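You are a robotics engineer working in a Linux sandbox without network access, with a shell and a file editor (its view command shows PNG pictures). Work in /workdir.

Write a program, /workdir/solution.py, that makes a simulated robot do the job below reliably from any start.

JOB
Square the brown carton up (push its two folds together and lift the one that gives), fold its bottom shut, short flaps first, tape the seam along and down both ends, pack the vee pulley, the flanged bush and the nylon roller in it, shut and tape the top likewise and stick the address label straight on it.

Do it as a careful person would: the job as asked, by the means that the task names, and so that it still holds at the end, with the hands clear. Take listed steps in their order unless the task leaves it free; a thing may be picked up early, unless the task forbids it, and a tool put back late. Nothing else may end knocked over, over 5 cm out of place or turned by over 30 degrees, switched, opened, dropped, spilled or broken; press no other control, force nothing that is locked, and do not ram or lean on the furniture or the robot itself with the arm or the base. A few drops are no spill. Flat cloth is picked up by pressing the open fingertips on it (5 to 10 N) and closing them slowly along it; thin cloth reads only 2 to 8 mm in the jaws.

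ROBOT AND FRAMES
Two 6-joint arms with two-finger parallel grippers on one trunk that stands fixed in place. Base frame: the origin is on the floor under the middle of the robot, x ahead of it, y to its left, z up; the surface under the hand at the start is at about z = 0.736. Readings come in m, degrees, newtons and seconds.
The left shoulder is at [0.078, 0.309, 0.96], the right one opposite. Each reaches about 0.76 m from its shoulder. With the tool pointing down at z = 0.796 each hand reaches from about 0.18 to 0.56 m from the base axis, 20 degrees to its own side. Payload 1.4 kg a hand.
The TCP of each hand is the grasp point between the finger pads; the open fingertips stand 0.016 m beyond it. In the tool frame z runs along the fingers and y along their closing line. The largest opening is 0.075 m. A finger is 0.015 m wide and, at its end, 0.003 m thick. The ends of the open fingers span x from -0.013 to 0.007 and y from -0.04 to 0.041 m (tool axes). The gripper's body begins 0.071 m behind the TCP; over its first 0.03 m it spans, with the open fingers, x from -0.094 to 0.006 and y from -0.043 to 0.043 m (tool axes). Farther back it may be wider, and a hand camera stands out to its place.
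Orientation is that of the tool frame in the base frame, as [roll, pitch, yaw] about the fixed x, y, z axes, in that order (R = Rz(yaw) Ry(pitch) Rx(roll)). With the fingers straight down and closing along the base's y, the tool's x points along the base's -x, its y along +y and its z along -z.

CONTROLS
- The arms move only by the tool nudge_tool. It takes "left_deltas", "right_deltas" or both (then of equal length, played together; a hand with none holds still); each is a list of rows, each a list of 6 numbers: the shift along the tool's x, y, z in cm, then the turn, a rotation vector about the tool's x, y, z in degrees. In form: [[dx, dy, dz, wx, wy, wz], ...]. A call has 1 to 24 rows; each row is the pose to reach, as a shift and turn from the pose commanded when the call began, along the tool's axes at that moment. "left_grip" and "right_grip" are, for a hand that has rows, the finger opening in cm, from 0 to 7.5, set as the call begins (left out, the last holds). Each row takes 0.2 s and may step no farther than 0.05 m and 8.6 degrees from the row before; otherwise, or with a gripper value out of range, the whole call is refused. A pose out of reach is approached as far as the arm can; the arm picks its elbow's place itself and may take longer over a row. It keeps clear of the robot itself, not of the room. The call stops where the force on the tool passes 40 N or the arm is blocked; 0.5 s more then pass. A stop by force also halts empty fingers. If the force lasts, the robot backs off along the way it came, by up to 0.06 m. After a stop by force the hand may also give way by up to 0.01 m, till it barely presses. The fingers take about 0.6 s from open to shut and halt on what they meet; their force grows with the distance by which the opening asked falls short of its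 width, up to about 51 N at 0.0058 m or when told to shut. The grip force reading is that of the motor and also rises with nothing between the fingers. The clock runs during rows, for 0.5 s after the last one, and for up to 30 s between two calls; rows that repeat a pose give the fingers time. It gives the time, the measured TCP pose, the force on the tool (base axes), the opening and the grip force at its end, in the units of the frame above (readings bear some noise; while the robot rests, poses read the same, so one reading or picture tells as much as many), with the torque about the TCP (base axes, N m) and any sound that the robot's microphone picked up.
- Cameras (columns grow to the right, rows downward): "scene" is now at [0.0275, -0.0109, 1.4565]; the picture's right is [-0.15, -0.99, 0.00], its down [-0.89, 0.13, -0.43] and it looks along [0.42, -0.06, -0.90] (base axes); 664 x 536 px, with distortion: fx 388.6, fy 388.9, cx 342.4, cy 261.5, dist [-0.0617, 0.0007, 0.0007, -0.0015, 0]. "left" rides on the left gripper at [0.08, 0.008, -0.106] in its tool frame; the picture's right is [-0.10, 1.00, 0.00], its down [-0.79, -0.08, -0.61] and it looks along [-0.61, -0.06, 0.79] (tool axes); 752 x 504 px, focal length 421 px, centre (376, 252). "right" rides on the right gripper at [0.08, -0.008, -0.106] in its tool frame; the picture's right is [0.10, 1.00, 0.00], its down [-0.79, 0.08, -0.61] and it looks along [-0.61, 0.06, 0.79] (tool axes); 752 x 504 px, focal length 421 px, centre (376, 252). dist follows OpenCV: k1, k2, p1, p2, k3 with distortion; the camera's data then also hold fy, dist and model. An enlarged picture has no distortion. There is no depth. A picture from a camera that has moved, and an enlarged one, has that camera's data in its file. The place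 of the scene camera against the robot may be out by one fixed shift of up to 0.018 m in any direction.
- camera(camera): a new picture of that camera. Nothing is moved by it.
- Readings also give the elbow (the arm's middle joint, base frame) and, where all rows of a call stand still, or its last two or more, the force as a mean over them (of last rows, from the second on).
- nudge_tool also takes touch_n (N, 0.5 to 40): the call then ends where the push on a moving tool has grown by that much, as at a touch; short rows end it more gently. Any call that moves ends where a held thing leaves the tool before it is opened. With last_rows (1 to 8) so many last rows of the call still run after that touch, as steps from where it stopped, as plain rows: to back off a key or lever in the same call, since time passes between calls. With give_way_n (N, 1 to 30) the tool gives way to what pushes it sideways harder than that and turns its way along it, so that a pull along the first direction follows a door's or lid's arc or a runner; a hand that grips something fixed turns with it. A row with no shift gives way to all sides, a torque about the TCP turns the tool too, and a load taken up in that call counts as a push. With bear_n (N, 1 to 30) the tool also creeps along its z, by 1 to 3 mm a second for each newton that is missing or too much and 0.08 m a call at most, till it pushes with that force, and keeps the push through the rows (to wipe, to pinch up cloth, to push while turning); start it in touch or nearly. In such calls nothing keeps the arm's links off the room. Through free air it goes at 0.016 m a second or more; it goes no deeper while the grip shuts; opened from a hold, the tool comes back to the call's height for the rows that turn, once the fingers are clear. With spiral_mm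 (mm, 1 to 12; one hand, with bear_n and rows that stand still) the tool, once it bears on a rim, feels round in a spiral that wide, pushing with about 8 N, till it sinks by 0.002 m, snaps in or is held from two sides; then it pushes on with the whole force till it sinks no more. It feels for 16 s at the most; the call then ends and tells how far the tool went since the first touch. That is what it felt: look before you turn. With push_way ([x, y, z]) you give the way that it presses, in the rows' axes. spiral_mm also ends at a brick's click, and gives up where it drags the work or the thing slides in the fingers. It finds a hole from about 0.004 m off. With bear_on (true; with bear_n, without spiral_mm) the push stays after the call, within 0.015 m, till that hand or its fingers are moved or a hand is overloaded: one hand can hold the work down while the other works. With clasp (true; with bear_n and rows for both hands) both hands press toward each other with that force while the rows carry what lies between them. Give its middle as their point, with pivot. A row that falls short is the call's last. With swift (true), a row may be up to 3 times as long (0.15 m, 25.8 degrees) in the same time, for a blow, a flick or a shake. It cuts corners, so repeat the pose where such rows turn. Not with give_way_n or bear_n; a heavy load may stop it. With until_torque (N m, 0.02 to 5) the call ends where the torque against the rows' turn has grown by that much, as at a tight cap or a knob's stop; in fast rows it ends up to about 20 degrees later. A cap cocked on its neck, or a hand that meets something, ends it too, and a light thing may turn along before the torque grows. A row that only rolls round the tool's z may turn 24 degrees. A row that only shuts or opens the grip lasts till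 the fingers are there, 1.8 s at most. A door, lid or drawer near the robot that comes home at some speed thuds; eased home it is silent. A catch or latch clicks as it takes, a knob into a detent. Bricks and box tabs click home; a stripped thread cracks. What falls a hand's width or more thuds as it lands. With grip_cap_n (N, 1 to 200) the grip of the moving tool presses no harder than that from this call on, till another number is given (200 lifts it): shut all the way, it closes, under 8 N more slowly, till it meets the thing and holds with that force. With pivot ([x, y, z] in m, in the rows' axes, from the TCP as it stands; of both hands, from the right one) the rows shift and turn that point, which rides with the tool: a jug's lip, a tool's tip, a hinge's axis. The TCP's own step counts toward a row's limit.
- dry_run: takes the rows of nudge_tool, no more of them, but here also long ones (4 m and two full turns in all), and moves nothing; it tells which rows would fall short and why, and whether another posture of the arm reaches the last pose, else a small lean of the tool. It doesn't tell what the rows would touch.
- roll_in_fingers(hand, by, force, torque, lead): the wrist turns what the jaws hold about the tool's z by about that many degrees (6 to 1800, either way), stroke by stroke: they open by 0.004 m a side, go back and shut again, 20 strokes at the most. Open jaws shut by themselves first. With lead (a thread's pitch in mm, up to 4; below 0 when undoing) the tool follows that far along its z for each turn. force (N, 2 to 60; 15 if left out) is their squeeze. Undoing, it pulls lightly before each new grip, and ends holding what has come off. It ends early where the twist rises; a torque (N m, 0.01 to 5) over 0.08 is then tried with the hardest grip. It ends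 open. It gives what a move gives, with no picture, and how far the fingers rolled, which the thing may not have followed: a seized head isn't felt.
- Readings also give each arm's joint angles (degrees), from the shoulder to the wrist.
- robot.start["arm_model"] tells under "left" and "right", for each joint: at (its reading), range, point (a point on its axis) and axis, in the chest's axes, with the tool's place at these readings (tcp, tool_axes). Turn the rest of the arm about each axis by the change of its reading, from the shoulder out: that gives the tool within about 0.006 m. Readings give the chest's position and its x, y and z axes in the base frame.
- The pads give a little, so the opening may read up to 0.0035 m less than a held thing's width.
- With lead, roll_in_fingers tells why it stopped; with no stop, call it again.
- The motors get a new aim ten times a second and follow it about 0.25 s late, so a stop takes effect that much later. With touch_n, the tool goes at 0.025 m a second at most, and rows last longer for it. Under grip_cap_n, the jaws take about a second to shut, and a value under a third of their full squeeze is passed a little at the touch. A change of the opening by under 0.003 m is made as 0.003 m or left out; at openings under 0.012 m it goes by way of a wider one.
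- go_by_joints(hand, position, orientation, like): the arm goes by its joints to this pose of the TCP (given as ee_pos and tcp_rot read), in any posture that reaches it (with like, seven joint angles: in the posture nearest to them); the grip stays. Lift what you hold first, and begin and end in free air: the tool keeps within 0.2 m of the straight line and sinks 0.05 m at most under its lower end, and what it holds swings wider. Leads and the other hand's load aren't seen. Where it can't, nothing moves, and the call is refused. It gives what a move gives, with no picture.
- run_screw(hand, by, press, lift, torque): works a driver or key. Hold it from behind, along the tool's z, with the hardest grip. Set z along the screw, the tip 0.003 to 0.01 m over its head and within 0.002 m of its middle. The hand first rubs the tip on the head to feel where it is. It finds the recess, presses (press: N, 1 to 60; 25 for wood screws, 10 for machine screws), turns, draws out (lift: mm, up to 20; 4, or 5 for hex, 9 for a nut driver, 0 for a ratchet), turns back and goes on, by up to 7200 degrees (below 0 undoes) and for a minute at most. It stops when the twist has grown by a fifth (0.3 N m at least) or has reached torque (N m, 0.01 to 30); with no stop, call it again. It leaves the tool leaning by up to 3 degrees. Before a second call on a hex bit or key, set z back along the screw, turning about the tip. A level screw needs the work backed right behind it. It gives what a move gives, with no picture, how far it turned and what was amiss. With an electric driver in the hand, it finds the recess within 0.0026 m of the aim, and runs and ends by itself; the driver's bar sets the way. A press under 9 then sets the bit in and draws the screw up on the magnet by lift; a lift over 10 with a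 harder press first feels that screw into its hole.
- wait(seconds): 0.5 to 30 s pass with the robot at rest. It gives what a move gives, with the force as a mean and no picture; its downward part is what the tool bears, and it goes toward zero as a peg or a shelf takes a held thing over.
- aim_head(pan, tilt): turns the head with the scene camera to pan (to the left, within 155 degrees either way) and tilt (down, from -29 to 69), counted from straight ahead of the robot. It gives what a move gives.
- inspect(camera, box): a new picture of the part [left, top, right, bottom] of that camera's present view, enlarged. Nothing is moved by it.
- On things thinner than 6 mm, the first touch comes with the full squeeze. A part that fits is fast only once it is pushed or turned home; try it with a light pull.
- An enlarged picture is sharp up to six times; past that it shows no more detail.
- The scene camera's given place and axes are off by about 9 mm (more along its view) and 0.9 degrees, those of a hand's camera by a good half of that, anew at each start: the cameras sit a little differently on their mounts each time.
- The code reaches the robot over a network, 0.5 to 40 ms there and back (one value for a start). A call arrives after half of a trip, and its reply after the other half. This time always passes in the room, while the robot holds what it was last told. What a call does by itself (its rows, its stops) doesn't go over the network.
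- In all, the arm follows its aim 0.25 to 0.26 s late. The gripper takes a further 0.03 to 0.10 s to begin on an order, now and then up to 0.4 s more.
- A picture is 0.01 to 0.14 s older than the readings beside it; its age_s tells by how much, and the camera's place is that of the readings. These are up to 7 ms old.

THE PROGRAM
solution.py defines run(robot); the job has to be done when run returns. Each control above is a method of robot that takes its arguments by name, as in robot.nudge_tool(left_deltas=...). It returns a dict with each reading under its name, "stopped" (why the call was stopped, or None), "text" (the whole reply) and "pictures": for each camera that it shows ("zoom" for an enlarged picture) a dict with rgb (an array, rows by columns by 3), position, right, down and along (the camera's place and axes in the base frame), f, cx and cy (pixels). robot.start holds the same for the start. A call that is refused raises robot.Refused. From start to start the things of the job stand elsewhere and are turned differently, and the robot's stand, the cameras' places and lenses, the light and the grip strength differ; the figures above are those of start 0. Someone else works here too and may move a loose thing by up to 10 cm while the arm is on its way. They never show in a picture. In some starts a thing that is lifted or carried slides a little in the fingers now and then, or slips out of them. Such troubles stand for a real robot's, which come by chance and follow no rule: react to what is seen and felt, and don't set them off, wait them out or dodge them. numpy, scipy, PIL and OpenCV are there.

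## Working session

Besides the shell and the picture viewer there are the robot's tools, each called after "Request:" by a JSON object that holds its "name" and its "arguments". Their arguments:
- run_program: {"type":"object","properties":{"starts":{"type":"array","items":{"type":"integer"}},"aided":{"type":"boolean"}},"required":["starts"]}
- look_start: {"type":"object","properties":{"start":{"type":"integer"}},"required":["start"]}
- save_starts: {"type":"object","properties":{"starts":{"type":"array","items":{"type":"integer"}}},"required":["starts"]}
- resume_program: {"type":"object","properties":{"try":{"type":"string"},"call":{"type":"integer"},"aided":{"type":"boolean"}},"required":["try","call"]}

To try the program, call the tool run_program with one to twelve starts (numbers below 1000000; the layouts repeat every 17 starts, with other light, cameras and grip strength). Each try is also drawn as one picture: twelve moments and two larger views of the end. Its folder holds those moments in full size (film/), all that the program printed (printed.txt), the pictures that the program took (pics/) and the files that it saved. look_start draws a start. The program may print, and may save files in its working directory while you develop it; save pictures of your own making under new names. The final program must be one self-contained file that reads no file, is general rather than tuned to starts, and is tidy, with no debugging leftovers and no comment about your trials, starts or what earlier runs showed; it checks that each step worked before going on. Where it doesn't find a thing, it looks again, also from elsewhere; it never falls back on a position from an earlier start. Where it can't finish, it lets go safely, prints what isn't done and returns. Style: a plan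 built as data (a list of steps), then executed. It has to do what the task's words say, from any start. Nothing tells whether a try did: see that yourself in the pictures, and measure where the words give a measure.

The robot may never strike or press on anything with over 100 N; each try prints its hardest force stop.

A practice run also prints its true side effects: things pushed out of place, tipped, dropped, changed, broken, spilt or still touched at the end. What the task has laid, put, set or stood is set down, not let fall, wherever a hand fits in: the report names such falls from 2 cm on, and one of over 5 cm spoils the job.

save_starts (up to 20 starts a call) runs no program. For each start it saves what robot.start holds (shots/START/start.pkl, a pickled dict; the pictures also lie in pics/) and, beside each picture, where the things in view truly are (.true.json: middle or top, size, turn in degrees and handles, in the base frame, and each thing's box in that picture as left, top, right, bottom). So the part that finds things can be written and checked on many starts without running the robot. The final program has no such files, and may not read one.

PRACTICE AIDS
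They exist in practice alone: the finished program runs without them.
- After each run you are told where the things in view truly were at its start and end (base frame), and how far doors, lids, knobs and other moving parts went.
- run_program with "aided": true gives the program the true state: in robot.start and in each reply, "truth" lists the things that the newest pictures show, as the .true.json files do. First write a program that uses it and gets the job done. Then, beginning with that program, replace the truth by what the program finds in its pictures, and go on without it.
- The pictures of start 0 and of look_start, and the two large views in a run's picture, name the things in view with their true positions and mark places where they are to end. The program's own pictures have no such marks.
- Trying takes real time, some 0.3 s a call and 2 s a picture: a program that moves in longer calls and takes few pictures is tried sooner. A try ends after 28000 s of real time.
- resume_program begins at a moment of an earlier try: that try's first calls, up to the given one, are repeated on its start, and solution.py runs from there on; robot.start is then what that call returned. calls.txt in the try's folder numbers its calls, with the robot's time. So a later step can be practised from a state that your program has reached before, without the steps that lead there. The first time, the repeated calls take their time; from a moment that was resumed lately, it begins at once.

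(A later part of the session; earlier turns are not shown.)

View /workdir/my/a.png

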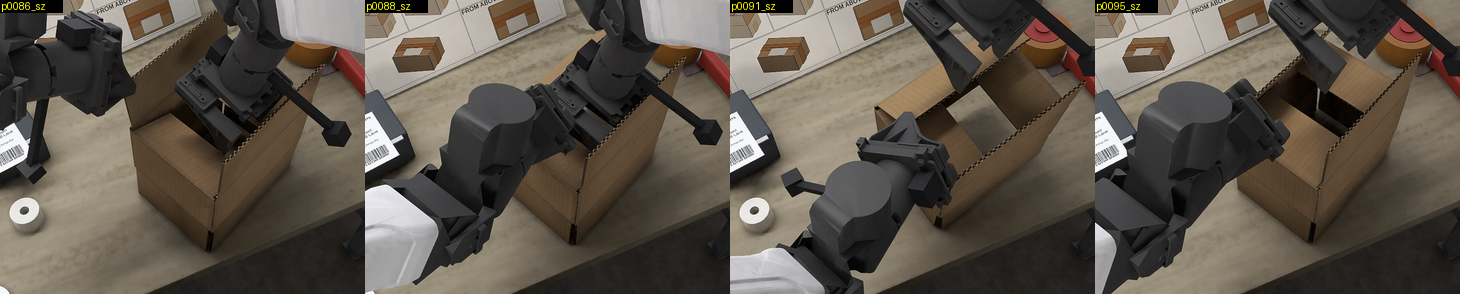

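```bash
cd /workdir && ls dev runs && wc -l dev/*.py
```

```text
dev:
cam.py
devtools.py
e1.py
e10.py
e11.py
e12.py
e12m.py
e13.py
e14.py
e15.py
e16.py
e16m.py
e17.py
e18.py
e19.py
e2.py
e20.py
e21.py
e22.py
e3.py
e4.py
e5.py
e6.py
e7.py
e8.py
e9.py
kin.py
mk.py
motion.py
off.py
t1.py
tile.py
x6.py

runs:
002_start0
003_start0
004_start0
005_start0
006_start0
007_start0
008_start0
009_start0
010_start6
011_start6
012_start6
013_start6
014_start6
015_start6
016_start6
017_start6
018_start6
019_start6
020_start6
021_start6
022_start6
023_start6
024_start6
025_start6
026_start6
   33 dev/cam.py
   76 dev/devtools.py
   16 dev/e1.py
   34 dev/e10.py
   25 dev/e11.py
   23 dev/e12.py
   11 dev/e12m.py
   13 dev/e13.py
   25 dev/e14.py
   21 dev/e15.py
   32 dev/e16.py
   24 dev/e16m.py
   37 dev/e17.py
   23 dev/e18.py
   21 dev/e19.py
   22 dev/e2.py
   17 dev/e20.py
    7 dev/e21.py
   27 dev/e22.py
   17 dev/e3.py
   27 dev/e4.py
   23 dev/e5.py
   28 dev/e6.py
   34 dev/e7.py
   26 dev/e8.py
   22 dev/e9.py
  298 dev/kin.py
   14 dev/mk.py
  147 dev/motion.py
   27 dev/off.py
   18 dev/t1.py
   21 dev/tile.py
   20 dev/x6.py
 1209 total
```

```bash
cd /workdir && cat dev/kin.py dev/motion.py
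```

```text
import cv2
import numpy as np
from scipy.optimize import least_squares
from scipy.spatial.transform import Rotation as Rot

# ---------------------------------------------------------------- geometry

EX, EY, UP = np.eye(3)
EZ = UP
TIP = np.array([0.0, 0.0, 0.014])


def unit(v):
    v = np.asarray(v, float)
    return v / np.linalg.norm(v)


def cos(deg):
    return np.cos(np.radians(deg))


def sin(deg):
    return np.sin(np.radians(deg))


def heading(deg):
    return np.array([cos(deg), sin(deg), 0.0])


def azimuth(v):
    return np.degrees(np.arctan2(v[1], v[0]))


def wrap(deg, period=360):
    return (deg + period / 2) % period - period / 2


def cross(a, b):
    return a[..., [1, 2, 0]] * b[..., [2, 0, 1]] - a[..., [2, 0, 1]] * b[..., [1, 2, 0]]


def turn(axis, deg):
    """Rotation matrix about an axis."""
    x, y, z = unit(axis)
    K = np.array([[0, -z, y], [z, 0, -x], [-y, x, 0]])
    return np.eye(3) + sin(deg) * K + (1 - cos(deg)) * K @ K


def rotvec(R):
    return Rot.from_matrix(R).as_rotvec()


def frame(z, x):
    """Axes with the third along z and the first as near to x as can be."""
    z = unit(z)
    x = unit(np.asarray(x, float) - z * np.dot(x, z))
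    return np.column_stack([x, cross(z, x), z])


def blend(a, b, t):
    """The pose that lies the share t of the way from pose a to pose b."""
    return a[0] + t * (b[0] - a[0]), Rot.from_rotvec(t * rotvec(b[1] @ a[1].T)).as_matrix() @ a[1]


def apart(a, b):
    """Distance (m) and angle (degrees) between two poses."""
    return np.linalg.norm(a[0] - b[0]), np.degrees(np.arccos(np.clip((np.sum(a[1] * b[1]) - 1) / 2, -1, 1)))


class Obstacles:
    """A set of rounded boxes: (centre, axes, half sizes, radius)."""

    def __init__(self, boxes):
        self.centre, self.axes, self.half, self.radius = (np.array(part, float) for part in zip(*boxes))

    def distance(self, points):
        """For each point, the distance to the nearest box and the way away from it."""
        local = np.einsum("pbi,bij->pbj", points[:, None] - self.centre, self.axes)
        over = np.abs(local) - self.half
        outside = np.linalg.norm(np.maximum(over, 0), axis=2)
        dist = outside + np.minimum(over.max(axis=2), 0) - self.radius
        rows, near = np.arange(len(points)), dist.argmin(axis=1)
        over, outside = over[rows, near], outside[rows, near, None]
        way = np.where(outside > 0, np.maximum(over, 0) / np.maximum(outside, 1e-9), np.eye(3)[over.argmax(axis=1)])
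        return dist[rows, near], np.einsum("pij,pj->pi", self.axes[near], way * np.sign(local[rows, near]))


def box(centre, axes, half, radius=0.0):
    return centre, axes, half, radius


def ball(centre, radius):
    return centre, np.eye(3), np.zeros(3), radius


# ---------------------------------------------------------------- the arm


class Arm:
    """Kinematics and shape of one arm, from the model that the robot gives."""

    LIVE = [0, 1, 3, 4, 5, 6]
    UPRIGHT = np.array([0.0, 0, 90, 90, 90, 0])
    STIFFNESS = np.array([80.0, 80, 80, 10, 10, 10])

    def __init__(self, model, chest):
        self.at, self.range, point, axis = (np.array(model[key], float)[self.LIVE] for key in ("at", "range", "point", "axis"))
        tool = Rot.from_matrix(np.array(model["tool_axes"]).T).as_matrix()
        self._set(np.array(model["tcp"]) + chest, tool, point + chest, np.array([unit(a) for a in axis]))
        self._set(*self.chain(self.UPRIGHT)[:4])
        self.at = self.UPRIGHT

    def _set(self, tcp, tool, point, axis):
        self.tcp, self.tool, self.point, self.axis = tcp, tool, point, axis
        self.K = np.array([[[0, -z, y], [z, 0, -x], [-y, x, 0]] for x, y, z in axis])
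        self.KK = self.K @ self.K

    def chain(self, q):
        """Tool place and axes, the joints' points and axes, and how each link has turned."""
        a = np.radians(np.asarray(q) - self.at)[:, None, None]
        steps = np.eye(3) + np.sin(a) * self.K + (1 - np.cos(a)) * self.KK
        R, t = np.eye(3), np.zeros(3)
        points, axes, turns = np.empty((6, 3)), np.empty((6, 3)), np.empty((6, 3, 3))
        for i in range(6):
            points[i], axes[i] = R @ self.point[i] + t, R @ self.axis[i]
            turns[i] = R = R @ steps[i]
            t = points[i] - R @ self.point[i]
        return R @ self.tcp + t, R @ self.tool, points, axes, turns

    def fk(self, q):
        return self.chain(q)[:2]

    def jac(self, q):
        p, R, points, axes, _ = self.chain(q)
        return p, R, np.vstack([cross(axes, p - points).T, axes.T])

    def ik(self, p, R, q, margin=1.5):
        """Joint angles near q for a tool pose, and what they miss it by (m)."""
        lo, hi = self.range[:, 0] + margin, self.range[:, 1] - margin
        q = np.clip(q, lo, hi)
        for _ in range(40):
            p0, R0, J = self.jac(q)
            e = np.r_[p - p0, 0.1 * rotvec(R @ R0.T)]
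            miss = np.linalg.norm(e)
            if miss < 1e-5:
                break
            J[3:] *= 0.1
            pull = J.T @ e
            J[:, ((q <= lo) & (pull < 0)) | ((q >= hi) & (pull > 0))] = 0
            step = np.degrees(np.linalg.solve(J.T @ J + (1e-6 + 0.05 * miss ** 2) * np.eye(6), J.T @ e))
            new = np.clip(q + step * min(1, 20 / max(np.abs(step).max(), 1e-9)), lo, hi)
            if np.abs(new - q).max() < 1e-3:
                break
            q = new
        return q, miss

    def shape(self, gap, load=(), tips=True):
        """Balls that cover the arm and its load: the link of each, its place on the link, its radius."""
        finger = [(0.0, 0.002, 0.010, 0.005), (-0.004, 0.003, -0.006, 0.008)] if tips else []
        finger += [(-0.022, 0.002, -0.016, 0.009), (-0.004, 0.008, -0.028, 0.012), (-0.04, 0.006, -0.034, 0.012),
                   (-0.006, 0.023, -0.052, 0.013), (-0.04, 0.023, -0.052, 0.013), (-0.078, 0.006, -0.056, 0.013)]
        tool = [(x, s * (gap / 2 + y), z, r) for x, y, z, r in finger for s in (1, -1)]
        tool += [(x, y, -0.072, 0.016) for x in (-0.009, -0.044, -0.079) for y in (-0.03, 0, 0.03)]
        tool += [(-0.044, 0, z, 0.033) for z in (-0.105, -0.135, -0.166)]
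        tool += [(0.088, 0, -0.114, 0.019), (0.055, 0, -0.117, 0.01), (0.02, 0, -0.12, 0.01)] + list(load)
        balls = [(5, self.tcp + self.tool @ b[:3], b[3]) for b in tool]
        shoulder, elbow, wrist = self.point[1:4]
        balls += [(3, wrist + [x, 0, -0.074], 0.036) for x in (0.035, 0.07)] + [(3, wrist, 0.046)]
        balls += [(2, wrist - [x, 0, 0], 0.036) for x in (0.05, 0.1, 0.15, 0.2)]
        balls += [(1, shoulder + (elbow - shoulder) * t, 0.05) for t in (0.5, 0.75, 1.0)]
        link, place, radius = (np.array(part) for part in zip(*balls))
        return link, place - self.point[link], radius

    def cover(self, chain, shape):
        link, place, _ = shape
        return chain[2][link] + np.einsum("bij,bj->bi", chain[4][link], place)


class Goal:
    """A wish for one moment of a motion.

    The tool's point `local` is to lie at `point`. Each entry of `along` and
    `across` is (tool vector, room vector, weight in mm a degree): the two are
    to be parallel, or square to each other. `avoid` lists boxes to keep off.
    """

    def __init__(self, point=None, along=(), across=(), avoid=(), local=TIP, weight=3.0, fixed=None):
        self.point, self.along, self.across, self.avoid = point, list(along), list(across), list(avoid)
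        self.local, self.weight, self.fixed = np.asarray(local, float), weight, fixed


def oriented(R, weight):
    """Entries of Goal.along that ask for the tool axes R."""
    return [(axis, R @ axis, weight * 0.7) for axis in np.eye(3)]


class Planner:
    """Finds joint angles for a list of goals by least squares."""

    MARGIN = 0.008
    JOINT_ROOM = np.array([6, 6, 8, 7, 9, 5])

    def __init__(self, arm, shape, goals, boxes, smooth=0.03, margin=MARGIN):
        self.arm, self.shape, self.goals, self.smooth, self.margin = arm, shape, goals, smooth, margin
        self.obstacles = [Obstacles(list(boxes) + goal.avoid) for goal in goals]

    def terms(self, q, goal, obstacles):
        """Misses (mm) at one goal, and how they change with each joint (per degree)."""
        chain = p, R, points, axes, _ = self.arm.chain(q)
        mm, misses, rows = np.radians(1000), [], []
        if goal.fixed is not None:
            return 20 * (q - goal.fixed), 20 * np.eye(6)
        if goal.point is not None:
            at = p + R @ goal.local
            misses.append(1000 * goal.weight * (at - goal.point))
            rows.append(mm * goal.weight * cross(axes, at - points).T)
        for own, way, weight in goal.along:
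            misses.append(np.degrees(weight) * (R @ own - way))
            rows.append(weight * cross(axes, R @ own).T)
        for own, way, weight in goal.across:
            misses.append([np.degrees(weight) * (R @ own) @ way])
            rows.append([weight * cross(axes, R @ own) @ way])
        centres = self.arm.cover(chain, self.shape)
        dist, away = obstacles.distance(centres)
        depth = self.shape[2] + self.margin - dist
        hit = depth > 0
        if hit.any():
            moves = np.einsum("bji,bi->bj", cross(axes, centres[hit, None] - points), away[hit])
            misses.append(1500 * depth[hit])
            rows.append(-1.5 * mm * moves * (np.arange(6) <= self.shape[0][hit, None]))
        beyond = q - np.clip(q, self.arm.range[:, 0] + self.JOINT_ROOM, self.arm.range[:, 1] - self.JOINT_ROOM)
        return np.concatenate(misses + [4 * beyond]), np.vstack(rows + [4 * np.diag(beyond != 0)])

    def system(self, Q, which):
        n = len(Q)
        D = np.kron(np.diff(np.eye(n), axis=0), np.eye(6)) * self.smooth
        H = D.T @ D
        g = H @ Q.ravel()
        cost = g @ Q.ravel()
        for i, k in enumerate(which):
            r, J = self.terms(Q[i], self.goals[k], self.obstacles[k])
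            H[6 * i:6 * i + 6, 6 * i:6 * i + 6] += J.T @ J
            g[6 * i:6 * i + 6] += J.T @ r
            cost += r @ r
        return cost, H, g

    def refine(self, Q, which=None, rounds=60):
        which = range(len(Q)) if which is None else which
        Q, damping = np.array(Q, float), 0.3
        cost, H, g = self.system(Q, which)
        for _ in range(rounds):
            step = np.linalg.solve(H + damping * np.eye(len(g)), -g).reshape(Q.shape)
            trial = np.clip(Q + step, self.arm.range[:, 0] + 2, self.arm.range[:, 1] - 2)
            got = self.system(trial, which)
            if got[0] < cost:
                done = cost - got[0] < 1e-4 * cost + 1e-3 and damping < 0.01
                Q, (cost, H, g), damping = trial, got, damping / 4
                if done:
                    break
            else:
                damping = damping * 6 + 1e-4
                if damping > 1e4:
                    break
        return Q, cost

    def solve(self, seed=None):
        """Best joint angles for all goals, from the seed or else from several postures that face the middle goal."""
        n = len(self.goals)
        if seed is None:
            first = n // 2
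            facing = azimuth(self.goals[first].point - self.arm.point[0]) * self.arm.axis[0][2]
            seeds = [[facing, 20, 110, 10, 90, roll] for roll in (0, 80, -80)]
        else:
            first, seeds = 0, [seed]
        tried, best = [], None
        for q in seeds:
            Q = np.zeros((n, 6))
            Q[first] = self.refine([q], [first])[0][0]
            if any(np.abs(Q[first] - other).max() < 5 for other in tried):
                continue
            tried.append(Q[first].copy())
            for k in list(range(first + 1, n)) + list(range(first - 1, -1, -1)):
                Q[k] = self.refine([Q[k - 1 if k > first else k + 1]], [k], 15)[0][0]
            got = self.refine(Q)
            if best is None or got[1] < best[1]:
                best = got
        return best

    def faults(self, Q):
        """The worst miss of a goal's point and the deepest reach into an obstacle (m)."""
        miss, depth = 0.0, -1.0
        for q, goal, obstacles in zip(Q, self.goals, self.obstacles):
            if goal.fixed is None:
                chain = self.arm.chain(q)
                depth = max(depth, (self.shape[2] - obstacles.distance(self.arm.cover(chain, self.shape))[0]).max())
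                if goal.point is not None:
                    miss = max(miss, np.linalg.norm(chain[0] + chain[1] @ goal.local - goal.point))
        return miss, depth
# ---------------------------------------------------------------- moving


class Failed(Exception):
    """A step did not work out."""


class Hand:
    """One arm's readings and what it was last told."""

    def __init__(self, name, start):
        self.name = name
        self.side = 1 if name == "left" else -1
        self.arm = Arm(start["arm_model"][name], np.array(start["chest position"]))
        self.read(start)
        self.aim, self.opening, self.load = self.q, self.gap, []

    def read(self, reply):
        self.q = np.array(reply[self.name + "_joint angles"], float)[Arm.LIVE]
        self.force = np.array(reply[self.name + "_ft_force"], float)
        self.gap = float(reply[self.name + "_finger_gap"])

    def place(self, local=TIP):
        p, R = self.arm.fk(self.q)
        return p + R @ local

    def pushing(self, q, force, local=TIP):
        """The aim at which the soft joints stand at q while the tool's point pushes with that force."""
        p, R, points, axes, _ = self.arm.chain(q)
        return q + np.degrees(cross(axes, p + R @ local - points) @ force / Arm.STIFFNESS)

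    def balls(self, q=None, room=0.015):
        shape = self.arm.shape(self.opening, self.load)
        centres = self.arm.cover(self.arm.chain(self.q if q is None else q), shape)
        return [ball(c, r + room) for c, r in zip(centres, shape[2])]


class Rig:
    """Both arms, moved by joint angles."""

    def __init__(self, robot):
        self.robot = robot
        self.left, self.right = Hand("left", robot.start), Hand("right", robot.start)

    def other(self, hand):
        return self.right if hand is self.left else self.left

    def note(self, reply):
        self.left.read(reply)
        self.right.read(reply)
        return reply

    def play(self, tracks, grips=None, **options):
        """Send equally long lists of joint angles, one entry a row. Gives why it stopped, if it did."""
        n = len(next(iter(tracks.values())))
        for first in range(0, n, 24):
            args = dict(options)
            for hand, track in tracks.items():
                p0, R0 = hand.arm.fk(hand.aim)
                poses = [hand.arm.fk(q) for q in track[first:first + 24]]
                args[hand.name + "_deltas"] = [np.r_[100 * R0.T @ (p - p0), np.degrees(rotvec(R0.T @ R))].tolist() for p, R in poses]
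                if grips and hand in grips and first == 0:
                    hand.opening = grips[hand]
                    args[hand.name + "_grip"] = 100 * grips[hand]
            reply = self.note(self.robot.nudge_tool(**args))
            for hand, track in tracks.items():
                hand.aim = hand.q if reply["stopped"] else track[first:first + 24][-1]
                if not reply["stopped"] and any(key.startswith(hand.name + " hand out of reach") for key in reply):
                    self.settle(hand)
            if reply["stopped"]:
                return reply["stopped"]
        return None

    def settle(self, hand):
        """Make the arm's present pose its aim."""
        hand.aim = np.clip(hand.q, *(hand.arm.range + [2, -2]).T)
        p, R = hand.arm.fk(hand.aim)
        try:
            self.note(self.robot.go_by_joints(hand=hand.name, position=p.tolist(), like=np.insert(hand.aim, 2, 0).tolist(),
                                              orientation=Rot.from_matrix(R).as_euler("xyz", degrees=True).tolist()))
        except self.robot.Refused:
            pass

    def follow(self, ways, step=0.03, swing=7.5, grips=None, rest=0, **options):
        """Go through lists of joint angles; the hands keep in step."""
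        legs = max(len(way) for way in ways.values())
        ways = {h: [h.aim] + [np.clip(way[min(i, len(way) - 1)], *(h.arm.range + [2, -2]).T) for i in range(legs)] for h, way in ways.items()}
        tracks = {h: [] for h in ways}
        for i in range(legs):
            for n in range(1, 400):
                part = {h: np.linspace(way[i], way[i + 1], n + 1) for h, way in ways.items()}
                poses = [[h.arm.fk(q) for q in qs] for h, qs in part.items()]
                if all(d <= step and a <= swing for ps in poses for d, a in map(apart, ps, ps[1:])):
                    break
            for h in ways:
                tracks[h] += list(part[h][1:])
        return self.play({h: t + t[-1:] * rest for h, t in tracks.items()}, grips, **options)

    def grip(self, hand, gap, **options):
        return self.play({hand: [hand.aim]}, {hand: gap}, **options)

    def plan(self, hand, goals, boxes, gap=None, seed=None, tips=False, **options):
        planner = Planner(hand.arm, hand.arm.shape(hand.opening if gap is None else gap, hand.load, tips), goals, boxes, **options)
        Q, cost = planner.solve(seed)
        miss, depth = planner.faults(Q)
        if miss > 0.003 or depth > -0.002:
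            print(f"  plan {hand.name}: miss {miss:.3f} depth {depth:.3f} cost {cost:.0f}")
        return Q

    def plan_both(self, goals, boxes, seeds=None, **options):
        """Plan equally long lists of goals for the two hands, which keep off each other."""
        ways = {h: self.plan(h, goals[h], boxes, seed=(seeds or {}).get(h), **options) for h in goals}
        for room in (0.0, 0.02, 0.025):
            for hand in goals:
                others = [self.other(hand).balls(q, room) for q in ways[self.other(hand)]]
                wary = [Goal(g.point, g.along, g.across, g.avoid + balls, g.local, g.weight) for g, balls in zip(goals[hand], others)]
                shape = hand.arm.shape(options.get("gap", hand.opening), hand.load, False)
                share = 0.5 if room < 0.025 else 1.0
                ways[hand] += share * (Planner(hand.arm, shape, wary, boxes).refine(ways[hand])[0] - ways[hand])
        return ways

    def route(self, hand, q, boxes, gap, partner):
        """Joint angles that lead round the boxes to q."""
        n, best = len(partner), None
        shape = hand.arm.shape(gap, hand.load)
        t = np.linspace(0, 1, n)[:, None]
        goals = [Goal(avoid=self.other(hand).balls(at)) for at in partner]
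        goals[0].fixed, goals[-1].fixed = hand.q, q
        planner = Planner(hand.arm, shape, goals, boxes, smooth=0.25, margin=0.025)
        line = hand.q + t * (q - hand.q)
        for rise in (0.0, 0.5, 1.0):
            arch = rise * np.sin(np.pi * t) * (np.array([0, 0, 80, 50, 90, 0]) - line) * [0, 1, 1, 0.5, 0, 0]
            Q, cost = planner.refine(line + arch)
            fine = np.vstack([Q[:-1] + s * np.diff(Q, axis=0) for s in (0.33, 0.66, 1.0)])
            probe = Planner(hand.arm, shape, [Goal(avoid=g.avoid) for g in goals[1:]] * 3, boxes)
            cost += 1e8 * max(0, probe.faults(fine)[1]) ** 2
            if best is None or cost < best[1]:
                best = Q, cost
        return best[0]

    def travel(self, targets, boxes, grips=None):
        """Take the hands through free air to the given joint angles."""
        n = 12
        paths = {h: np.linspace(h.q, targets.get(h, h.q), n) for h in (self.left, self.right)}
        for h, q in targets.items():
            paths[h] = self.route(h, q, boxes, (grips or {}).get(h, h.opening), paths[self.other(h)])
        return self.follow({h: paths[h][1:] for h in targets}, step=0.045, swing=8.4, grips=grips)
```

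```bash
cd /workdir && cat dev/cam.py dev/devtools.py dev/x6.py dev/e16.py dev/e21.py dev/e22.py dev/mk.py dev/tile.py
```

```text
import cv2

class View:
    """A picture with its camera's data."""

    def __init__(self, pic):
        self.rgb = np.asarray(pic["rgb"]) if "rgb" in pic else None
        self.pos = np.array(pic["position"], float)
        self.axes = Rot.from_matrix(np.column_stack([pic["right"], pic["down"], pic["along"]])).as_matrix()
        self.K = np.array([[pic["f"], 0, pic["cx"]], [0, pic.get("fy", pic["f"]), pic["cy"]], [0, 0, 1.0]])
        self.dist = np.array(pic.get("dist", np.zeros(5)), float)

    def pixel(self, points):
        points = np.asarray(points, float)
        c = (points.reshape(-1, 3) - self.pos) @ self.axes
        x, y = c[:, 0] / c[:, 2], c[:, 1] / c[:, 2]
        k1, k2, p1, p2, k3 = self.dist
        r2 = np.minimum(x * x + y * y, 3.0)
        k = 1 + r2 * (k1 + r2 * (k2 + r2 * k3))
        u = x * k + 2 * p1 * x * y + p2 * (r2 + 2 * x * x)
        v = y * k + p1 * (r2 + 2 * y * y) + 2 * p2 * x * y
        out = np.column_stack([self.K[0, 0] * u + self.K[0, 2], self.K[1, 1] * v + self.K[1, 2]])
        out[c[:, 2] <= 0.005] = -1e4
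        return out.reshape(points.shape[:-1] + (2,))

    def ray(self, pixels):
        pixels = np.asarray(pixels, float)
        xy = cv2.undistortPoints(pixels.reshape(-1, 1, 2), self.K, self.dist).reshape(-1, 2)
        return (np.column_stack([xy, np.ones(len(xy))]) @ self.axes.T).reshape(pixels.shape[:-1] + (3,))

    def at_height(self, pixels, z):
        d = self.ray(pixels)
        return self.pos + d * ((z - self.pos[2]) / d[..., 2:])
import pickle, json, time
np.set_printoptions(precision=4, suppress=True, linewidth=170)
STD = set("stopped text clock truth pictures".split()) | {"chest position", "chest axes", "head pan, tilt"} | {
    f"{h}_{k}" for h in ("left", "right") for k in ("ee_pos", "tcp_rot", "ft_force", "wrist_torque", "finger_gap", "gripper_force", "joint angles", "elbow")}
ARM_MODEL0 = pickle.loads(bytes.fromhex("@@MODEL@@"))

class Spy:
    """Logs all calls (development only)."""
    def __init__(self, robot, base=0):
        self._r, self.log, self.Refused, self.n = robot, [], robot.Refused, base
        self.start = dict(robot.start)
        self.start.setdefault("arm_model", ARM_MODEL0)
        self.truth, self.states, self.keep = {}, {}, None
        self._take(self.start)
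    def _take(self, r):
        if r.get("truth"):
            self.fresh = {t["name"]: t for t in r["truth"]}
            self.truth.update(self.fresh)
    def __getattr__(self, name):
        def call(**kw):
            if self.keep is not None:
                self.states[self.n] = pickle.dumps(self.keep())
            self.n += 1
            r = getattr(self._r, name)(**kw)
            self._take(r)
            for cam, pic in r.get("pictures", {}).items():
                if name in ("camera", "inspect"):
                    stem = f"p{self.n:04d}_{kw['camera'][0]}{'z' if cam == 'zoom' else ''}"
                    cv2.imwrite(stem + ".png", np.asarray(pic["rgb"])[..., ::-1], [cv2.IMWRITE_PNG_COMPRESSION, 1])
                    json.dump({k: np.asarray(v).tolist() for k, v in pic.items() if k != "rgb"}, open(stem + ".json", "w"))
            self.log.append((self.n, name, kw, {k: v for k, v in r.items() if k not in ("pictures", "text")}))
            extra = {k: v for k, v in r.items() if k not in STD and "joints allow" not in k and "stops so" not in k and "mean force" not in k and "stopped in" not in k}
            if name not in ("inspect", "camera") and (extra or r["stopped"]):
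                print(f"  [{self.n}] {name} stopped={str(r['stopped'])[:90]} {extra}"[:300])
            return r
        return call
    def save(self):
        pickle.dump(self.log, open("log.pkl", "wb"))
        if self.keep is not None:
            self.states[self.n] = pickle.dumps(self.keep())
        pickle.dump(self.states, open("states.pkl", "wb"))

def make_rig(robot):
    rig = Rig(robot)
    hands = rig.left, rig.right
    if globals().get("STATE"):
        for h, s in zip(hands, pickle.loads(bytes.fromhex(STATE))):
            h.aim, h.opening, h.load = s
    robot.keep = lambda: [(h.aim, h.opening, h.load) for h in hands]
    return rig

def show(rig, tag="", hands="lr"):
    print(f"[{rig.robot.n}] {tag}", *[f"{h.name[0]}: tip={h.place().round(3)} lag={(1000*(h.arm.fk(h.q)[0]-h.arm.fk(h.aim)[0])).round(0)} F={h.force}" for h in (rig.left, rig.right) if h.name[0] in hands])

def zoom(rig, cam, view, P, size):
    u, v = view.pixel(P)
    H, W = view.rgb.shape[:2]
    w = size / 2 * view.K[0, 0] / ((np.array(P) - view.pos) @ view.axes[:, 2]); w = min(w, W / 2); h = w * H / W
    u, v = np.clip(u, w, W - w), np.clip(v, h, H - h)
    return View(rig.robot.inspect(camera=cam, box=[int(u - w), int(v - h), int(u + w), int(v + h)])["pictures"]["zoom"])

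def shot(rig, cam):
    return View(rig.robot.camera(camera=cam)["pictures"][cam])

def carton_state(rig):
    T = rig.robot.fresh
    s = " ".join(f"{''.join(w[0] for w in n.split()[2:])}={t['now']:.0f}" for n, t in sorted(T.items()) if "now" in t and "carton" in n)
    c = T.get("brown carton")
    return s + (f" c={c['centre']} yaw={c['yaw']} tilt={c['tilt']}" if c else "")

def run(robot):
    spy = Spy(robot, globals().get("BASE", 0))
    try:
        main(spy)
    finally:
        spy.save()
ZT = 0.742
ROOM = [box([0.68, 0, ZT - 0.5], np.eye(3), [0.4, 1, 0.5]), box([0, 0, 0.88], np.eye(3), [0.15, 0.42, 0.03]),
        box([0.587, 0.083, ZT + 0.037], turn(UP, 15), [0.075, 0.06, 0.04]), box([0.85, -0.17, 0.87], turn(UP, 12), [0.08, 0.22, 0.14]),
        box([0.56, -0.53, 0.77], np.eye(3), [0.06, 0.06, 0.03]), box([0.44, -0.55, 0.77], np.eye(3), [0.06, 0.02, 0.03])] + [box([x, y, ZT], np.eye(3), [0.015, 0.015, 0.02], 0.012) for x, y in ((0.332, 0.139), (0.434, 0.184), (0.451, 0.069))]
def true_panels(rig):
    """Boxes of the carton's panels from the truth."""
    T = rig.robot.fresh; out = []
    for n, t in T.items():
        if "carton" in n and "pivot" in t:
            a = unit(t["axis"]); d = np.array(t["centre"]) - t["pivot"]; d -= a * (d @ a)
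            long = "front" in n or "back" in n
            out.append(box(t["centre"], frame(a, d), [np.linalg.norm(d), 0.002, 0.048 if "wall" in n else (0.105 if long else 0.075)]))
    return out
def true_upright(rig):
    """Centre of the upper rim, u (to the right along the seam), w (to the back wall), skew."""
    T = rig.robot.fresh
    c = T["brown carton"]; u = heading(c["yaw"]); w = cross(UP, u)
    th = [t["now"] if "back" not in n else 180 - t["now"] for n, t in T.items() if "wall" in n]
    th = th[0] if th else 90
    return np.array(c["centre"]) + 0.075 * (u * cos(th) + w * sin(th)) + 0.048 * UP, u, w, th
def flap_box(hinge, inward, a, half):
    d = UP * cos(a) + inward * sin(a)
    return box(hinge + 0.0375 * d, frame(cross(UP, inward), d), [0.0375, 0.002, half])
def on_flap(hinge, inward, a, r, off=0.005):
    return hinge + r * (UP * cos(a) + inward * sin(a)) + off * (UP * sin(a) - inward * cos(a))
def true_flap(rig, name):
    t = rig.robot.truth["brown carton " + name + " flap"]
    ax = unit(t["axis"])
    return np.array(t["pivot"]), unit(cross(ax, UP)), t["now"]
def body_boxes(c, u, tall=True):
    w = cross(UP, u)
    return [box(c - (0.05 if tall else 0.085) * UP + s * 0.075 * w, frame(UP, u), [0.105, 0.002, 0.125 if tall else 0.085]) for s in (1, -1)] + [box(c - 0.09 * UP + s * 0.105 * u, frame(UP, u), [0.002, 0.075, 0.085]) for s in (1, -1)]
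def push_flaps(rig, names, angles, boxes, st, r=0.058, F0=4, cap=14, slope=1.0, half=0.07):
    flaps = {h: true_flap(rig, n) for h, n in names.items()}
    goals = {h: [Goal(on_flap(H, n, a if a > angles[0] else min(a0, 0) - 25, r), [(EZ, unit(slope * n + 0.3 * EX - UP), 0.1)], avoid=[flap_box(H, n, max(a, a0), half)]) for a in angles] for h, (H, n, a0) in flaps.items()}
    Q = rig.plan_both(goals, ROOM + boxes, gap=0)
    rig.travel({h: Q[h][0] for h in Q}, ROOM + true_panels(rig), grips={h: 0 for h in Q})
    F = {h: F0 for h in Q}
    for k, a in list(enumerate(angles))[1:]:
        N = {h: flaps[h][1] * cos(a) - UP * sin(a) for h in Q}
        rig.follow({h: [h.pushing(Q[h][k], F[h] * N[h] * (a >= flaps[h][2]))] for h in Q}, step=0.01)
        for h in Q:
            if a >= flaps[h][2]: F[h] = np.clip(F[h] + 200 * (goals[h][k].point - h.place()) @ N[h], 0, cap)
        print(rig.robot.n, a, np.round(list(F.values()), 1), carton_state(rig))
    st("deep")
    return Q
def stater(rig):
    sv = shot(rig, "scene")
    def st(tag, pic=True):
        print(rig.robot.n, tag, carton_state(rig))
        if pic: zoom(rig, "scene", sv, [0.42, -0.17, 0.87], 0.5)
    return st
def main(robot):
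    rig = make_rig(robot); L, R = rig.left, rig.right
    st = stater(rig)
    c, u, w, th = true_upright(rig)
    Q = push_flaps(rig, {L: "back bottom", R: "front bottom"}, [-30, 0, 20, 40, 60, 80, 92, 100], [box(c - 0.085 * UP, frame(UP, u), [0.105, 0.075, 0.085])], st, half=0.105, slope=0.7)
    for h in Q: print(Q[h].round(0).tolist())
    rig.follow({h: Q[h][-2::-1] for h in Q}, step=0.015); st("back")
def main(robot):
    rig = make_rig(robot); L, R = rig.left, rig.right
    st = stater(rig)
    c, u, w, th = true_upright(rig)
    def rel(h, d): 
        p, Rr = h.arm.fk(h.q); return h.arm.ik(p + d, Rr, h.q)[0]
    rig.follow({h: [h.pushing(h.q, -6 * UP - 5 * h.side * u)] for h in (L, R)}, step=0.01); st("deeper", False)
    rig.note(robot.wait(seconds=20))
    rig.follow({h: [rel(h, 0.04 * UP), rel(h, 0.1 * UP - 0.04 * h.side * u)] for h in (L, R)}, step=0.015); st("rest", False)
    c, u, w, th = true_upright(rig)
    body = [box(c - 0.11 * UP, frame(UP, u), [0.105, 0.075, 0.06])] + body_boxes(c, u)[1:]
    H, n, a0 = true_flap(rig, "back bottom"); ax = cross(UP, n)
    R0 = frame(u * cos(30) - UP * sin(30), -UP)
    def hold(a, back=0):
        Rr = turn(ax, a)
        return Goal(H - 0.09 * u + Rr @ (0.06 * UP - back * R0[:, 2]), oriented(Rr @ R0, 1), local=np.zeros(3))
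    def press(z): return Goal(c - 0.025 * w + z * UP, oriented(frame(w * sin(22) - UP * cos(22), -w), 0.5))
    QR = rig.plan(R, [press(0.1), press(0.04), press(-0.018)], ROOM + body, gap=0.075)
    QL = rig.plan(L, [hold(a0, 0.05), hold(a0), hold(20), hold(45), hold(70), hold(35), hold(35, 0.05)], ROOM + body, gap=0.02)
    print(QL.round(0).tolist(), QR.round(0).tolist())
    rig.travel({L: QL[0], R: QR[0]}, ROOM + true_panels(rig), grips={L: 0.04, R: 0.075})
    rig.follow({L: QL[1:2], R: QR[1:2]}, step=0.015); rig.grip(L, 0); st("pinched", False)
    rig.follow({R: [R.pushing(QR[2], -6 * UP)]}, step=0.01); show(rig); st("pressed")
    rig.follow({L: [L.pushing(q, -2 * UP) for q in QL[2:4]]}, step=0.01, swing=4); st("45")
    rig.follow({R: QR[1::-1]}, step=0.015); st("right up", False)
    rig.follow({L: [L.pushing(QL[4], -2 * UP)]}, step=0.01, swing=4); st("70")
    rig.follow({L: QL[5:6]}); rig.grip(L, 0.025); rig.follow({L: QL[6:]}, step=0.015); st("free")
#!/usr/bin/env python3
"""mk.py parts... [RUN:CALL]"""
import sys,pickle,glob
model=pickle.dumps(pickle.load(open('/workdir/shots/0/start.pkl','rb'))['arm_model']).hex()
src=''
for f in ['kin','motion','cam','devtools']+[a for a in sys.argv[1:] if ':' not in a]:
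    src+=open(f'/workdir/dev/{f}.py').read().replace('@@MODEL@@',model)+'\n\n'
for a in sys.argv[1:]:
    if ':' in a:
        r,c=map(int,a.split(':'))
        st=pickle.load(open(glob.glob(f'/workdir/runs/{r:03d}_*/**/states.pkl',recursive=True)[0],'rb'))
        src+=f'BASE = {c}\nSTATE = "{st[c].hex()}"\n'
open('/workdir/solution.py','w').write(src)
compile(src,'solution.py','exec')
#!/usr/bin/env python3
"""tile.py RUN [cols] [scale] [call numbers or a-b ...] -> my/a.png"""
import sys,glob,os,re
from PIL import Image,ImageDraw
run=sorted(glob.glob(f'/workdir/runs/{int(sys.argv[1]):03d}_*'))[0] if sys.argv[1]!='last' else sorted(glob.glob('/workdir/runs/*'),key=lambda s:int(os.path.basename(s).split('_')[0]))[-1]
cols=int(sys.argv[2]);sc=float(sys.argv[3])
fs=sorted(glob.glob(run+'/**/p[0-9]*.png',recursive=True))
num=lambda f:int(os.path.basename(f)[1:5])
sel=[]
for a in sys.argv[4:]:
    if '-' in a: x,y=map(int,a.split('-')); sel+=[f for f in fs if x<=num(f)<=y]
    else: sel+=[f for f in fs if num(f)==int(a)]
if len(sys.argv)<=4: sel=[f for f in fs if num(f)>0]
ims=[Image.open(f) for f in sel]
w=int(max(i.size[0] for i in ims)*sc);h=int(max(i.size[1] for i in ims)*sc)
W=Image.new('RGB',(w*min(cols,len(ims)),h*((len(ims)+cols-1)//cols)))
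for j,(f,im) in enumerate(zip(sel,ims)):
    im=im.resize((int(im.size[0]*sc),int(im.size[1]*sc)),Image.LANCZOS)
    d=ImageDraw.Draw(im);d.rectangle([0,0,62,12],fill='black');d.text((1,0),os.path.basename(f)[:-4],fill='yellow')
    W.paste(im,((j%cols)*w,(j//cols)*h))
W.save('/workdir/my/a.png');print(run,len(sel),W.size)
```

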